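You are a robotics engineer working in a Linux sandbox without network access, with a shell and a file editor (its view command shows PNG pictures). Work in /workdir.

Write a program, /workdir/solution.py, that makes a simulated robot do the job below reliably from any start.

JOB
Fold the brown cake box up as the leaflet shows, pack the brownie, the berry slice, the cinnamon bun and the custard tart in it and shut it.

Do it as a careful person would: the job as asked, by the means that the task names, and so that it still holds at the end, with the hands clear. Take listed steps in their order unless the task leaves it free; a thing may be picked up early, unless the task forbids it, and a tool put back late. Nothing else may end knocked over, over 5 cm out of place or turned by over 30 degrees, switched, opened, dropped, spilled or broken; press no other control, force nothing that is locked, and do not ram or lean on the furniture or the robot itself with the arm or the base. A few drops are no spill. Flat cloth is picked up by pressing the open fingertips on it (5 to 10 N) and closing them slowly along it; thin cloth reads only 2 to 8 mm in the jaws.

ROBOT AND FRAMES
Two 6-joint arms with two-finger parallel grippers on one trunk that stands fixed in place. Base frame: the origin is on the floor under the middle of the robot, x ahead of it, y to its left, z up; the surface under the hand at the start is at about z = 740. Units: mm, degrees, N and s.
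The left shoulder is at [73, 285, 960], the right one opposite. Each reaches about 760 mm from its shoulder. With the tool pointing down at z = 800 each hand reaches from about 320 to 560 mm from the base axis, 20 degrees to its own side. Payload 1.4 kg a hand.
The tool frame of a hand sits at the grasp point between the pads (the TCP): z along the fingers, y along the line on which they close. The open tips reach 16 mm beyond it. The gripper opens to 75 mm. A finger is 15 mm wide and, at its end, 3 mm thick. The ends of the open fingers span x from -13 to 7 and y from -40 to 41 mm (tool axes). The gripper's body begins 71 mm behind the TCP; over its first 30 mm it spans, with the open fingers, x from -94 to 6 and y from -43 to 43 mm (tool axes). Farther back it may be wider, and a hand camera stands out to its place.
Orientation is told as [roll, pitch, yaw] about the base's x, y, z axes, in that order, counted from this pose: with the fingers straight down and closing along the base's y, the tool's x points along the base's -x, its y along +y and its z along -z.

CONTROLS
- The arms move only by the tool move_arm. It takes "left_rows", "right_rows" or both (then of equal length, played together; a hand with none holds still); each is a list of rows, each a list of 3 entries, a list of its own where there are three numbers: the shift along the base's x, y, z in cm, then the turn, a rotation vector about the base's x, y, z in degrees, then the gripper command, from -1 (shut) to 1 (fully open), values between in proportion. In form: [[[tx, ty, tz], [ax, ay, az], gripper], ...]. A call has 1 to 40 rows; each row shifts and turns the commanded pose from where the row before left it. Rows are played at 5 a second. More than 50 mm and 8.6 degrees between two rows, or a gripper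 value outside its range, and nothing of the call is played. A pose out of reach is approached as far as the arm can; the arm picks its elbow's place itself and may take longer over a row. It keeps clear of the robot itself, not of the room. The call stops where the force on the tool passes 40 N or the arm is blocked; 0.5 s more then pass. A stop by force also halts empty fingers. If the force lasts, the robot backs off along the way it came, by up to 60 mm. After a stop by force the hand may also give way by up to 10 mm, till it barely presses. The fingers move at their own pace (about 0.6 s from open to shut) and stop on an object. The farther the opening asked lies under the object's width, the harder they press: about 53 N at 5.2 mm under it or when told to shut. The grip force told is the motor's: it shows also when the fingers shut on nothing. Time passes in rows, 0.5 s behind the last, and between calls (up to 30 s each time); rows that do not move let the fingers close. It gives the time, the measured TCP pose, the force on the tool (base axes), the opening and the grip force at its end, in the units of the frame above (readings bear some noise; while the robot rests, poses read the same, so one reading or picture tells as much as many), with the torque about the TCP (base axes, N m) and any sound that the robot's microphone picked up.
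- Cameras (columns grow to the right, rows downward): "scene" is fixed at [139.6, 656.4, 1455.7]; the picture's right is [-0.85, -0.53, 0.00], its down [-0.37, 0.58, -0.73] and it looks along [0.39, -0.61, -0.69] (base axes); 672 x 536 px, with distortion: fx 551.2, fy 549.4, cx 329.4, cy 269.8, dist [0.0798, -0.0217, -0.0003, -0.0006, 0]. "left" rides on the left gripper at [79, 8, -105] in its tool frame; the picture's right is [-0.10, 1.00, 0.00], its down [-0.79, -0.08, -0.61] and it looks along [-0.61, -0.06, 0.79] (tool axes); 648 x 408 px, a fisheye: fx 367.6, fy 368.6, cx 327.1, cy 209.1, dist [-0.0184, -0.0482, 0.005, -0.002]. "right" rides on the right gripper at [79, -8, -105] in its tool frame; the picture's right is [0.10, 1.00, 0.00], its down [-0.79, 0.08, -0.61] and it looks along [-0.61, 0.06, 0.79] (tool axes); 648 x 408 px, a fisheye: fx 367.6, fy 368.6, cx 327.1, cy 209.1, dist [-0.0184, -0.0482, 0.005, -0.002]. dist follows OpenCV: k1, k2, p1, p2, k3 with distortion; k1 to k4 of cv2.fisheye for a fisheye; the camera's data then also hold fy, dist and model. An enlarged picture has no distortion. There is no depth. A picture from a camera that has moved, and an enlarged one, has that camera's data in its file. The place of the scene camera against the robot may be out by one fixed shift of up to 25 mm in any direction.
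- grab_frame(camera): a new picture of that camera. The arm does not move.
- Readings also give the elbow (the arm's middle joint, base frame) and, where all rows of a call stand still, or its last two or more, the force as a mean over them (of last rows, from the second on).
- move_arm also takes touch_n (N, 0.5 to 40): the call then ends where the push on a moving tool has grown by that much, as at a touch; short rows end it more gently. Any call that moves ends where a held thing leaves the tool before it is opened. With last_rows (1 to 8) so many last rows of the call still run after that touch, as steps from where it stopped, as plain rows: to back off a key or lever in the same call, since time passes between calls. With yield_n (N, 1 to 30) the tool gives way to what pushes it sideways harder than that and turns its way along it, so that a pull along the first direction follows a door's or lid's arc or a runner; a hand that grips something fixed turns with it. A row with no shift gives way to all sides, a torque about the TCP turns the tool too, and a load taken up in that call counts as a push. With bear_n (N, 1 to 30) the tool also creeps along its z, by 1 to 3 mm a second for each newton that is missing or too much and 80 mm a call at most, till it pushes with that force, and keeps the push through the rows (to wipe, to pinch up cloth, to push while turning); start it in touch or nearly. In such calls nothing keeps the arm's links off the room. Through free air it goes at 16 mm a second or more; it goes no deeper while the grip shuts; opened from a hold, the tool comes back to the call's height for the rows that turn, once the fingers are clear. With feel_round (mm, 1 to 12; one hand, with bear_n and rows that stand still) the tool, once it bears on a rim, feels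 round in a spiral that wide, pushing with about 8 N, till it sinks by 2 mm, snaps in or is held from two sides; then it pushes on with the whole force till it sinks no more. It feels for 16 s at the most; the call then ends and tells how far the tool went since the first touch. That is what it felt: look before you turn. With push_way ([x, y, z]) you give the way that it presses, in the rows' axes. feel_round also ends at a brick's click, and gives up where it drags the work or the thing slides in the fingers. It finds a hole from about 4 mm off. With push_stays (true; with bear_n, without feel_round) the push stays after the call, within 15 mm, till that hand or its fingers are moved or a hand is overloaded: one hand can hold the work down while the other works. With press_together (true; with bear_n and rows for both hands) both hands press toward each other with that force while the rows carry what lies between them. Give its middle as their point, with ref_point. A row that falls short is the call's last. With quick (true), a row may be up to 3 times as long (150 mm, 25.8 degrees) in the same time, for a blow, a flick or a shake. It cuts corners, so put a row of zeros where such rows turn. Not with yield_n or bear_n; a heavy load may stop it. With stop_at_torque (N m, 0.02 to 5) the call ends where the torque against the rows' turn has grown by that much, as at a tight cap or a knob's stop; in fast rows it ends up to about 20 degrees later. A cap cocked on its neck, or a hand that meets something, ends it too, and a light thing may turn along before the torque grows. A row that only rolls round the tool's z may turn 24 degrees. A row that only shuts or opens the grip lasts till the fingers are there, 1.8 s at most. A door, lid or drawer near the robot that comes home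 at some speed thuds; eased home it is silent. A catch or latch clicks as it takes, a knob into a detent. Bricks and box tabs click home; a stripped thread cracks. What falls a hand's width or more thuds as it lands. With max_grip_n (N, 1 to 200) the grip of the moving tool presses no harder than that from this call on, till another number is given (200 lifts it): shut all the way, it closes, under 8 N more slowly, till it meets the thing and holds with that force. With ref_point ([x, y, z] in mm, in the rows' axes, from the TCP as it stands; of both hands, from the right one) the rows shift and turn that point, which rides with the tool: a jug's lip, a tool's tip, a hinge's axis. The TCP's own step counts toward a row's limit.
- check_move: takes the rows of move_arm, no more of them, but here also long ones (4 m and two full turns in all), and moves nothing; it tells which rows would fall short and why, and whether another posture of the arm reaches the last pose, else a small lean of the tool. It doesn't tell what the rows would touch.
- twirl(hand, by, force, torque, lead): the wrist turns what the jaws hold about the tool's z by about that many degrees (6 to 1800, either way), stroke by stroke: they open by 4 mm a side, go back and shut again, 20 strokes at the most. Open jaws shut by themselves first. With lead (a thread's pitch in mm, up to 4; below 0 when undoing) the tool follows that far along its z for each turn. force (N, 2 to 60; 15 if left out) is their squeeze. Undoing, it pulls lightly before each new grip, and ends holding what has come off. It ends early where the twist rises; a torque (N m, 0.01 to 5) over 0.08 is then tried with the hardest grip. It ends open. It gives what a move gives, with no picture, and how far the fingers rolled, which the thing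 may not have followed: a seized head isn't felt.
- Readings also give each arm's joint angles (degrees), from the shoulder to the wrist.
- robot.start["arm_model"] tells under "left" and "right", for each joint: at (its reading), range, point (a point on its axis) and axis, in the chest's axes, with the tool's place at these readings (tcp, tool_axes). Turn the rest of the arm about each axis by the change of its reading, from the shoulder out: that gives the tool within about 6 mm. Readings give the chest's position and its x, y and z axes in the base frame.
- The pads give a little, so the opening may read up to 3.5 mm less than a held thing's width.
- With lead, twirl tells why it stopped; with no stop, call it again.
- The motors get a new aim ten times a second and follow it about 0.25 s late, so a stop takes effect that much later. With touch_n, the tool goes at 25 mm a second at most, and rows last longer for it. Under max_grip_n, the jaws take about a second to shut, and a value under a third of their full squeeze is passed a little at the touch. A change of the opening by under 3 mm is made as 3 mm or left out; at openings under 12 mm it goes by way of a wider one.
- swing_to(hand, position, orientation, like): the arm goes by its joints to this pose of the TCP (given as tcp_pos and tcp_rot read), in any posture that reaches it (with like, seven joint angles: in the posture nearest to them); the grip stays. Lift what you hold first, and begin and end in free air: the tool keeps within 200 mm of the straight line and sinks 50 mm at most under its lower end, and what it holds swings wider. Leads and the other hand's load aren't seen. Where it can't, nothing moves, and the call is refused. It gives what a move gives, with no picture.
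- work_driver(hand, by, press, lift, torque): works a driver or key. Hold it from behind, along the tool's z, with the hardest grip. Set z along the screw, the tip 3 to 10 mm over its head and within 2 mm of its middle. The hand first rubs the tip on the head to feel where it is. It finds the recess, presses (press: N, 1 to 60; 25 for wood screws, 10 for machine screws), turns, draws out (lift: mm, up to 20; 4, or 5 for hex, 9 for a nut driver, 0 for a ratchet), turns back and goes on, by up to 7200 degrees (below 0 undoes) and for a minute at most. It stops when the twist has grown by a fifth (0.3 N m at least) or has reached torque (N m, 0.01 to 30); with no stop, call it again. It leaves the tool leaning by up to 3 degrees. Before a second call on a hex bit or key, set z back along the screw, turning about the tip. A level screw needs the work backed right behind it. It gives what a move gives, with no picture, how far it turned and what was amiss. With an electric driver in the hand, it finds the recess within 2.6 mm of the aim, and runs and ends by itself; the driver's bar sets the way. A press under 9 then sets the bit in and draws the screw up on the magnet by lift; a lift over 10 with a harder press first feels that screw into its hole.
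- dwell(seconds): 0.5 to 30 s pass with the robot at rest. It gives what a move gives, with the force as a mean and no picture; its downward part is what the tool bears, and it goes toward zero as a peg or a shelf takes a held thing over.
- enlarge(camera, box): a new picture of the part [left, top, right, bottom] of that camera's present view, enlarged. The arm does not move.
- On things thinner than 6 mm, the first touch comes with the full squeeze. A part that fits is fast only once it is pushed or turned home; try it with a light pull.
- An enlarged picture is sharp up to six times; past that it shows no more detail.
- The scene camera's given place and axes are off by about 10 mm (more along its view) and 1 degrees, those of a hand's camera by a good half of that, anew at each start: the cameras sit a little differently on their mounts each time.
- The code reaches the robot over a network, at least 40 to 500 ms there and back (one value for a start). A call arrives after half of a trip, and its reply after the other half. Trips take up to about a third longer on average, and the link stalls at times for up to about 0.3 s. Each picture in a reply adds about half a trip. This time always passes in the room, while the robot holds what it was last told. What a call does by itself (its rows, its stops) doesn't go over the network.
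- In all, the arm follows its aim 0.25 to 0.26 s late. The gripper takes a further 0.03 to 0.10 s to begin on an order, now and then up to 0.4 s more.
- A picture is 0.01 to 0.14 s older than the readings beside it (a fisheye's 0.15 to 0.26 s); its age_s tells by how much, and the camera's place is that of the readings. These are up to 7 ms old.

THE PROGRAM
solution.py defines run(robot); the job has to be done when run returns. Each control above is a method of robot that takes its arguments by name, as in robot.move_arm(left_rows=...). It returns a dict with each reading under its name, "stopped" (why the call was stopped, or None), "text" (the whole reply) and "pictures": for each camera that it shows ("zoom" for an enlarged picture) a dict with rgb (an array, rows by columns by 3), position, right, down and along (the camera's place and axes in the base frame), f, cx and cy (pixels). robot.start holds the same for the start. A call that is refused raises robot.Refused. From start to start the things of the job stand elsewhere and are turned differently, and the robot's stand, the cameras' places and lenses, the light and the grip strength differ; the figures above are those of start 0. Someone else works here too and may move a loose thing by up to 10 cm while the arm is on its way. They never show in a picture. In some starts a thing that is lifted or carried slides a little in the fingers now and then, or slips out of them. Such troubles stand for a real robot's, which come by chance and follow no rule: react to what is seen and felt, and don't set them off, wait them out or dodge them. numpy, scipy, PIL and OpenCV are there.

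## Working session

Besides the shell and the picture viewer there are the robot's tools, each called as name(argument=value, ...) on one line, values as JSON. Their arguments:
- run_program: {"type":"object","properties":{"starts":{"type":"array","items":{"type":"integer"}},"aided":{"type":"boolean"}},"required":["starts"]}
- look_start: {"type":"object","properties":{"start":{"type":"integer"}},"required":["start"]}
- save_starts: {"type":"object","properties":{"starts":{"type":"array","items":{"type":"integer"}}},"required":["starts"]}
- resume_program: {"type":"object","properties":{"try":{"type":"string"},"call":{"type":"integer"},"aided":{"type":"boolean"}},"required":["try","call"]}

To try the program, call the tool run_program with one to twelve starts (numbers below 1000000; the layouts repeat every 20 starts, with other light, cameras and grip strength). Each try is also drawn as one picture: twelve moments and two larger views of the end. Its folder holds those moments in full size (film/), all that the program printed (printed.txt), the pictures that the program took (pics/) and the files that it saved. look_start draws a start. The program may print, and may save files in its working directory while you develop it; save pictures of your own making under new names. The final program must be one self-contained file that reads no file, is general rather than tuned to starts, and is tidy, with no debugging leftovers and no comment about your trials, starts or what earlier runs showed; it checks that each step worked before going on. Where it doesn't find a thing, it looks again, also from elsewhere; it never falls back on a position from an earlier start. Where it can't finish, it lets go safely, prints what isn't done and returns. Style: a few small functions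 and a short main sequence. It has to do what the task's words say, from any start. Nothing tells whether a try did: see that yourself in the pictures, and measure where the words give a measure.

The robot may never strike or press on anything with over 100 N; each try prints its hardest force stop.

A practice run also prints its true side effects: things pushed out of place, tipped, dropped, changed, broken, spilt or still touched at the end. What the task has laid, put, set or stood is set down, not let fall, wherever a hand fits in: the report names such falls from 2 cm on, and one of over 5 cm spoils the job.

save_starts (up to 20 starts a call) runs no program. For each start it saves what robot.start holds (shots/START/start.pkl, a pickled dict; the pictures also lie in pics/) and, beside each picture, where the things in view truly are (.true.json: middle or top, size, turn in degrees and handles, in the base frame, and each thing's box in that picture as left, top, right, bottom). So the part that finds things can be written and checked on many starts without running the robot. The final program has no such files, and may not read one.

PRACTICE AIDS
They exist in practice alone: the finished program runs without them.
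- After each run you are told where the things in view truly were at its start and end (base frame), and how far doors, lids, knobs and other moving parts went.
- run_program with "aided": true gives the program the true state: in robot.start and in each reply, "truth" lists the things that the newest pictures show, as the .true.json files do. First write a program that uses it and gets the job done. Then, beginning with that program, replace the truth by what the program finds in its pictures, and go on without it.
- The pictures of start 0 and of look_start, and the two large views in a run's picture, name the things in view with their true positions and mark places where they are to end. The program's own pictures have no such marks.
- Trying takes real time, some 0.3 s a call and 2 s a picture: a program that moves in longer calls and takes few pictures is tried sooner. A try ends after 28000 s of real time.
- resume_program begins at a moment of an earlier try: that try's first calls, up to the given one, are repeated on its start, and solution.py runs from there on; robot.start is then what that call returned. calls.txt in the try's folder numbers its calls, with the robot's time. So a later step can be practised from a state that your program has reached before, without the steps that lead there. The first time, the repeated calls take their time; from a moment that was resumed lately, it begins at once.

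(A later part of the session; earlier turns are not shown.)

View /workdir/tmp/a.png

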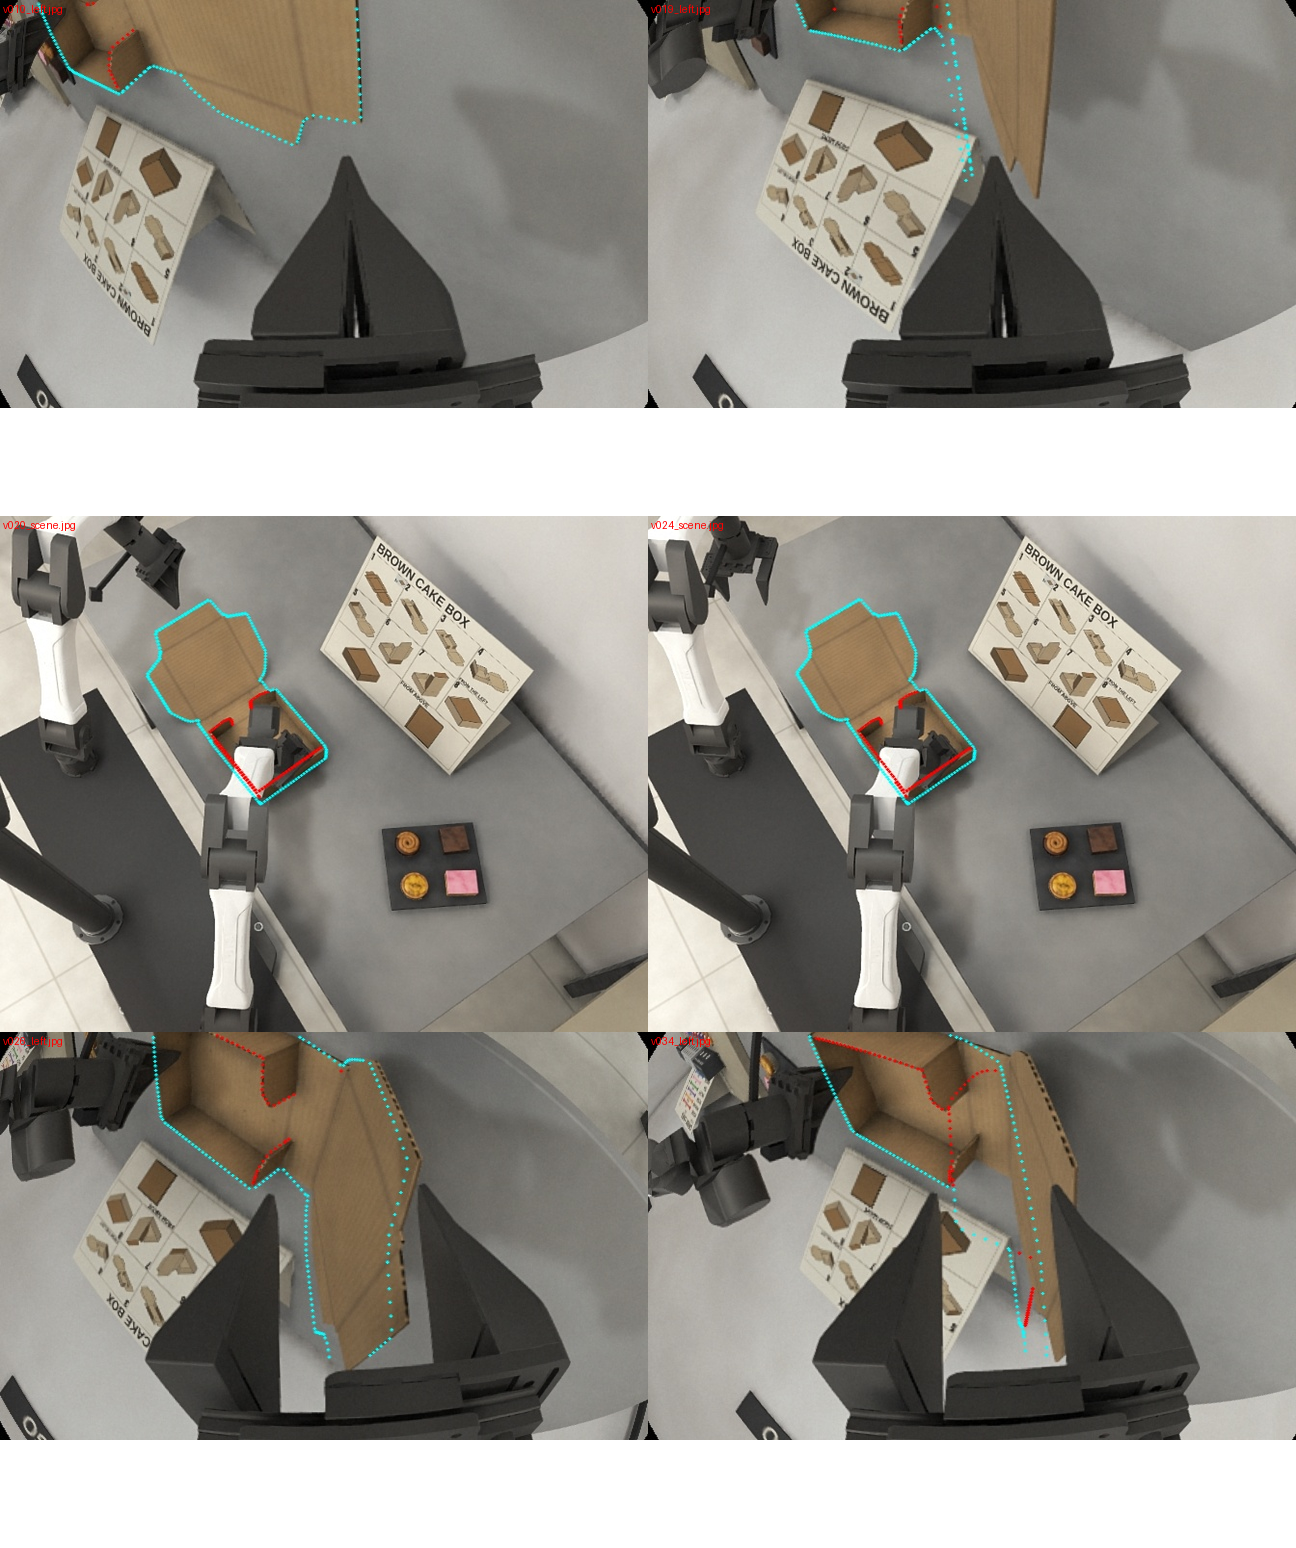

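```bash
cd /workdir; ls; ls d2 d3; wc -l d3/*.py d2/*.py
```

```text
__pycache__
d2
d3
dev
pics
runs
shots
solution.py
start0
tmp
d2:
arm.py
belief.py
blank.py
dbg.py
e1.py
e10.py
e11.py
e12.py
e13.py
e14.py
e2.py
e3.py
e4.py
e5.py
e6.py
e7.py
e8.py
e9.py
eye.py
front.py
geo.py
lib.py
lib2.py
lib3.py
lib_old.py
lid.py
mk.sh
off.py
rig.py
side.py

d3:
arm.py
belief.py
blank.py
carry.py
core.py
dbg.py
e1.py
eye.py
geo.py
lid.py
mk.sh
off.py
rig.py
    95 d3/arm.py
   105 d3/belief.py
   104 d3/blank.py
    39 d3/carry.py
   203 d3/core.py
    79 d3/dbg.py
    13 d3/e1.py
    88 d3/eye.py
    99 d3/geo.py
   120 d3/lid.py
    35 d3/off.py
   133 d3/rig.py
    87 d2/arm.py
   105 d2/belief.py
   104 d2/blank.py
    73 d2/dbg.py
    47 d2/e1.py
    13 d2/e10.py
    10 d2/e11.py
    22 d2/e12.py
    29 d2/e13.py
    16 d2/e14.py
    52 d2/e2.py
    14 d2/e3.py
    29 d2/e4.py
    13 d2/e5.py
    37 d2/e6.py
    14 d2/e7.py
    28 d2/e8.py
    67 d2/e9.py
    88 d2/eye.py
    59 d2/front.py
    98 d2/geo.py
   222 d2/lib.py
   313 d2/lib2.py
    55 d2/lib3.py
   121 d2/lib_old.py
   130 d2/lid.py
    25 d2/off.py
   135 d2/rig.py
    24 d2/side.py
  3143 total
```

```bash
cd /workdir/d3; cat geo.py arm.py blank.py
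```

```text
import re
from functools import partial

import cv2
import numpy as np
from scipy.spatial.transform import Rotation

X, Y, Z = np.eye(3)
DOWN = np.diag([-1.0, 1.0, -1.0])
inv = np.linalg.inv


def unit(v):
    return np.asarray(v, float) / (np.linalg.norm(v, axis=-1, keepdims=True) + 1e-12)


def pose(p=(0, 0, 0), R=np.eye(3)):
    T = np.eye(4)
    T[:3, :3], T[:3, 3] = R, p
    return T


def rot(axis, deg):
    return cv2.Rodrigues(unit(axis) * np.radians(deg))[0]


def hinge(at, axis, deg):
    """The motion that turns things about a line."""
    R = rot(axis, deg)
    return pose(np.asarray(at, float) - R @ at, R)


def twist(x):
    """The small motion given by a shift (mm) and a rotation vector (degrees)."""
    return pose(x[:3], cv2.Rodrigues(np.radians(x[3:6]))[0])


def untwist(T):
    return np.r_[T[:3, 3], Rotation.from_matrix(T[:3, :3]).as_rotvec(degrees=True)]


def apply(T, P):
    return np.asarray(P, float) @ T[:3, :3].T + T[:3, 3]


def camera_pose(pic):
    return pose(pic['position'], np.column_stack([pic['right'], pic['down'], pic['along']]))


def project(pic, P):
    """Pixels of points given in the camera's axes."""
    k, r = pic['dist'], np.hypot(P[..., 0], P[..., 1]) + 1e-9
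    if pic['model'] == 'fisheye':
        t = np.minimum(np.arctan2(r, P[..., 2]), 1.3)
        d = t * (1 + k[0] * t**2 + k[1] * t**4 + k[2] * t**6 + k[3] * t**8)
    else:
        t = r / np.maximum(P[..., 2], r / 1.3)
        d = t * (1 + k[0] * t**2 + k[1] * t**4 + k[4] * t**6)
    return P[..., :2] * (d / r)[..., None] * [pic['f'], pic['fy']] + [pic['cx'], pic['cy']]


def rays(pic, uv):
    """Unit rays, in the camera's axes, through these pixels."""
    t = np.linspace(0, 1.28 if pic['model'] == 'fisheye' else 0.9, 300)
    reach = (project(pic, np.c_[np.sin(t), 0 * t, np.cos(t)])[:, 0] - pic['cx']) / pic['f']
    xy = (np.asarray(uv, float) - [pic['cx'], pic['cy']]) / [pic['f'], pic['fy']]
    r = np.linalg.norm(xy, axis=-1, keepdims=True) + 1e-9
    a = np.interp(r, np.maximum.accumulate(reach), t)
    return np.concatenate([xy / r * np.sin(a), np.cos(a)], -1)


def sample(img, uv):
    uv = np.asarray(uv, np.float32)
    flat = uv.reshape(len(uv), -1, 2)
    out = cv2.remap(img, flat[..., 0], flat[..., 1], cv2.INTER_LINEAR, borderMode=cv2.BORDER_REPLICATE)
    return out.reshape(uv.shape[:-1] + img.shape[2:])


def along(line, step):
    """Evenly spaced points on a polyline, and its direction at each."""
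    pts, ways = [], []
    for a, b in zip(line[:-1], line[1:]):
        n = max(1, round(np.linalg.norm(b - a) / step))
        pts += [a + (b - a) * (i + 0.5) / n for i in range(n)]
        ways += [unit(b - a)] * n
    return np.array(pts), np.array(ways)


def image_normals(pic, P, ways):
    uv = project(pic, P)
    t = project(pic, P + 0.1 * ways) - uv
    return uv, t[:, ::-1] * [1, -1] / (np.linalg.norm(t, axis=1, keepdims=True) + 1e-12)


def best_step(response, s):
    """Place and height of the peak in each row, where nearer peaks count for more."""
    i = np.argmax((response * (1 - 0.4 * np.abs(s) / s[-1]))[:, 1:-1], axis=1) + 1
    a, b, c = (response[np.arange(len(i)), i + k] for k in (-1, 0, 1))
    return s[i] + np.clip((a - c) / np.minimum(2 * (a - 2 * b + c), -1e-6), -1, 1), b


# ---------------------------------------------------------------- the arms

SIDE = {'left': 1, 'right': -1}
OTHER = {'left': 'right', 'right': 'left'}
LOW, HIGH = np.array([-148, -88, 2, -88, 2, -118.0]), np.array([173, 118, 175, 88, 178, 118.0])
STIFFNESS = np.array([4000, 6000, 6000, 350, 330, 200.0])  # N mm a degree
UPPER, FORE, CRANK, WRIST = 264.0, 245.0, 60.0, 74.0
TCP = np.array([44.0, 0, 166.3])


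def chain(hand, q):
    """The tool's pose, and a point and the axis of each joint."""
    s, q = SIDE[hand], np.radians(q)
    e = np.array([np.cos(q[0]), -s * np.sin(q[0]), 0])
    n, foot = np.array([-e[1], e[0], 0]), np.array([60.0, 300.0 * s, 960.0])
    upper, fore, crank, d, up = (np.sin(a) * e + np.cos(a) * Z for a in (q[1], q[1] + q[2], q[1] + q[2] - np.pi / 2, q[1:4].sum(), q[1:4].sum() - np.pi / 2))
    shoulder = foot + 20 * e
    elbow = shoulder + UPPER * upper
    wrist = elbow + FORE * fore + CRANK * crank
    centre, b = wrist + WRIST * d, s * (q[4] - np.pi / 2)
    z = np.cos(b) * d + np.sin(b) * n
    y0 = np.cos(b) * n - np.sin(b) * d
    y, x = np.cos(q[5]) * y0 - s * np.sin(q[5]) * up, -np.cos(q[5]) * up - s * np.sin(q[5]) * y0
    R = np.column_stack([x, y, z])
    return pose(centre + R @ TCP, R), np.array([foot, shoulder, elbow, wrist, centre, centre]), np.array([-s * Z, n, n, n, s * up, -s * z])


def fk(hand, q):
    return chain(hand, q)[0]


def ik(hand, T):
    """The joint angles for a pose of the tool; NaN where it is out of reach."""
    s, R = SIDE[hand], T[:3, :3]
    w = T[:3, 3] - R @ TCP - [60, 300 * s, 960]
    turn = np.arctan2(w[1], w[0])
    e, n = np.array([np.cos(turn), np.sin(turn), 0]), np.array([-np.sin(turn), np.cos(turn), 0])
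    pitch, b = np.arctan2(-R[2, 2], R[:, 2] @ e), np.arcsin(np.clip(R[:, 2] @ n, -1, 1))
    pitch += 2 * np.pi * (pitch < -2)
    d, up = np.cos(pitch) * e - np.sin(pitch) * Z, np.sin(pitch) * e + np.cos(pitch) * Z
    r, h = (w - WRIST * d) @ e - 20, w[2] - WRIST * d[2]
    far, fore = np.hypot(r, h), np.hypot(FORE, CRANK)
    if not 30 < far < UPPER + fore - 1:
        return np.full(6, np.nan)
    a1 = np.arctan2(h, r) + np.arccos((UPPER**2 + far**2 - fore**2) / (2 * UPPER * far))
    a2 = np.arctan2(h - UPPER * np.sin(a1), r - UPPER * np.cos(a1)) - np.arctan2(CRANK, FORE)
    roll = np.arctan2(R[:, 1] @ up, R[:, 1] @ (np.cos(b) * n - np.sin(b) * d))
    return np.degrees([-s * turn, np.pi / 2 - a1, a1 - a2, pitch + a2, np.pi / 2 + s * b, -s * roll])


def torques(hand, q, force, at):
    """Joint torques (N mm) for a force at a point of the tool."""
    T, points, axes = chain(hand, q)
    return np.cross(axes, apply(T, at) - points) @ force


def hand_balls(hand, width):
    """Balls (x, y, z, radius) that cover the gripper, in the tool's frame."""
    finger = np.array([[0, 1.5, 12, 5], [-6, 2.5, 0, 9], [-8, 4, -18, 12], [-6, 9, -40, 14], [-30, 7, -38, 13], [-8, 11, -60, 16], [-38, 10, -60, 15], [-70, 8, -64, 14]])
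    half = np.vstack([finger + [0, width / 2, 0, 0], [[x, 28, -88, 24] for x in (-12, -45, -78)]])
    middle = [[-44, 0, z, 33] for z in (-115, -145, -170)] + [[-88, 0, -115, 22], [79, 8 * SIDE[hand], -108, 22], [45, 0, -125, 12], [12, 0, -135, 12]]
    return np.vstack([half, half * [1, -1, 1, 1], middle])


def balls(hand, q, width):
    """Balls that cover the gripper and the arm, in the base frame."""
    T, (_, shoulder, elbow, wrist, centre, _), axes = chain(hand, q)
    b, up = hand_balls(hand, width), SIDE[hand] * axes[4]
    b[:, :3] = apply(T, b[:, :3])
    links = [centre + 45 * up, (centre + wrist) / 2 + 25 * up, *np.linspace(wrist, elbow, 6), *np.linspace(elbow, shoulder, 5)[1:4]]
    return np.vstack([b, np.c_[links, [36, 34, 40] + [42] * 8]])


def gap(a, b):
    return (np.linalg.norm(a[:, None, :3] - b[None, :, :3], axis=2) - a[:, None, 3] - b[None, :, 3]).min()


def block(low, high, T=np.eye(4)):
    """A block as a solid: nine bounding planes."""
    return np.vstack([np.c_[np.eye(3), np.negative(high)], np.c_[-np.eye(3), low]])[np.arange(9) % 6] @ inv(T)


BODY = [block([-100, -440, 780], [160, 440, 838]), block([0, 245, 838], [115, 355, 1000]), block([0, -355, 838], [115, -245, 1000])]


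def clearance(b, solids):
    """The least distance between balls and solids."""
    return ((np.reshape(solids, (-1, 9, 4)) @ np.c_[b[:, :3], np.ones(len(b))].T).max(1) - b[:, 3]).min(initial=999)


def margin(q):
    """Degrees to the nearest end of a joint's range."""
    return np.nan_to_num(np.minimum(q - LOW, HIGH - q).min(), nan=-99)


# ---------------------------------------------------------------- the box
# The box's frame lies on the table under the middle of its floor: x toward the right side, y toward the lid.

CARD = 3.0


def blank_panels():
    """name: (parent, a point of the crease, the crease's axis, outline) on the flat blank."""
    def both(*half):
        return list(half) + [(-u, v) for u, v in half[::-1]]

    panels = {'floor': (None, None, None, both((86.5, -91.5), (86.5, 91.5))),
              'front': ('floor', (0, -91.5), -X, both((87.9, -142.5), (87.9, -91.5))),
              'rim': ('front', (0, -142.5), -X, both((83.7, -149.5), (83.7, -142.5))),
              'inner': ('rim', (0, -149.5), -X, both((80.9, -198.3), (83.5, -149.5))),
              'back': ('floor', (0, 91.5), X, both((86.6, 91.5), (86.6, 142.8))),
              'lid': ('back', (0, 142.8), X, both((82.8, 142.8), (82.8, 315.8))),
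              'tuck': ('lid', (0, 315.8), X, both((77.3, 315.8), (65.9, 358.5)))}
    ear = [(90, 88.3), (135.8, 88.3), (135.8, 127.3), (125.4, 147), (90, 147)]
    wing = [(82.3, 148.9), (91.7, 151), (100.7, 156.6), (108.6, 166.7), (125.5, 196.6), (125.5, 292.4), (82.3, 309.1)]
    for s in (-1, 1):
        def mirror(outline, t=1):
            return [(s * u, t * v) for u, v in outline][::s * t]

        side = mirror([(86.5, -88.3), (137.7, -88.3), (137.7, 88.3), (86.5, 88.3)])
        panels['side', s] = ('floor', (s * 86.5, 0), -s * Y, side)
        panels['ear', s, -1] = (('side', s), (0, -88.3), -X, mirror(ear, -1))
        panels['ear', s, 1] = (('side', s), (0, 88.3), X, mirror(ear))
        panels['wing', s] = ('lid', (s * 82.3, 0), -s * Y, mirror(wing))
        panels['tab', s] = ('inner', (0, -198.3), -X, mirror([(32.1, -201.3), (63.3, -201.3), (64.8, -198.3), (30.2, -198.3)]))
    return panels


PANELS = blank_panels()


def folded(angles):
    """For each panel the motion that takes it from the flat blank to its place at these crease angles."""
    places = {}
    for name, (parent, at, axis, _) in PANELS.items():
        places[name] = places[parent] @ hinge([*at, CARD / 2], axis, angles.get(name, 0)) if parent else np.eye(4)
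    return places


def panel_shape(outline):
    """A panel's bounding planes, and points and directions along its edges."""
    o = np.array(outline + outline[:1], float)
    out = np.array([unit([b[1] - a[1], a[0] - b[0], 0]) for a, b in zip(o, o[1:])])
    planes = np.vstack([np.c_[out, -(out[:, :2] * o[:-1]).sum(1)], [[0, 0, 1, -CARD]], [[0, 0, -1, 0]] * (9 - len(o))])
    edges = [along(np.c_[o, np.full(len(o), z)], 7) for z in (0, CARD)]
    return planes, np.vstack([e[0] for e in edges]), np.vstack([e[1] for e in edges])


SHAPES = {name: panel_shape(panel[3]) for name, panel in PANELS.items()}
EDGE_OWNER = np.concatenate([[i] * len(shape[1]) for i, shape in enumerate(SHAPES.values())])
EDGE_POINTS, EDGE_WAYS = (np.vstack([shape[k] for shape in SHAPES.values()]) for k in (1, 2))


def cast(places, directions):
    """Distance to the first card that each ray from the origin meets, and that card's normal."""
    planes = np.array([SHAPES[name][0] @ inv(T) for name, T in places.items()], np.float32)
    slope = np.einsum('nk,pfk->npf', directions.astype(np.float32), planes[..., :3])
    t = -planes[..., 3] / np.where(np.abs(slope) < 1e-9, 1e-9, slope)
    entries = np.where(slope < 0, t, -np.inf)
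    near = entries.max(2)
    near[(near > np.where(slope < 0, np.inf, t).min(2)) | (near < 0)] = np.inf
    n, first = np.arange(len(near)), near.argmin(1)
    return near[n, first], planes[first, entries[n, first].argmax(1), :3]


def edge_points(places, which=slice(None)):
    T = np.array(list(places.values()))[EDGE_OWNER[which]]
    return np.einsum('nij,nj->ni', T[:, :3, :3], EDGE_POINTS[which]) + T[:, :3, 3], np.einsum('nij,nj->ni', T[:, :3, :3], EDGE_WAYS[which])


def family(name):
    """A panel and all that hang on it."""
    return [name] + [n for child, panel in PANELS.items() if panel[0] == name for n in family(child)]


def owned_by(names):
    return np.isin(EDGE_OWNER, [list(PANELS).index(name) for name in names])


def visible_edges(pic, places):
    """The edge points that show in a picture: index, pixel, normal, and whether they lie on the box's outline."""
    P, ways = edge_points(places)
    uv, n = image_normals(pic, P, ways)
    rows, cols = pic['rgb'].shape[:2]
    i = np.flatnonzero((uv > 3).all(1) & (uv < [cols - 4, rows - 4]).all(1) & (P[:, 2] > 0.35 * np.linalg.norm(P, axis=1)))
    i = i[pic['clear'][uv[i, 1].astype(int), uv[i, 0].astype(int)]]
    far = np.linalg.norm(P[i], axis=1)
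    i = i[cast(places, P[i] / far[:, None])[0] > far - 0.7]
    if not len(i):
        return i, uv[i], n[i], i > 0
    (da, na), (db, nb) = (cast(places, rays(pic, uv[i] + s * n[i])) for s in (0.7, -0.7))
    wide = [np.isinf(cast(places, rays(pic, uv[i] + s * n[i]))[0]) for s in (4, -4)]
    outline = (np.isinf(da) & wide[0] & np.isfinite(db)) | (np.isinf(db) & wide[1] & np.isfinite(da))
    n[i[np.isinf(db)]] *= -1
    inside = np.isfinite(da + db) & ~wide[0] & ~wide[1] & (np.abs(np.minimum(da, 1e6) - np.minimum(db, 1e6)) > 8)
    keep = outline | inside
    return i[keep], uv[i[keep]], n[i[keep]], outline[keep]
```

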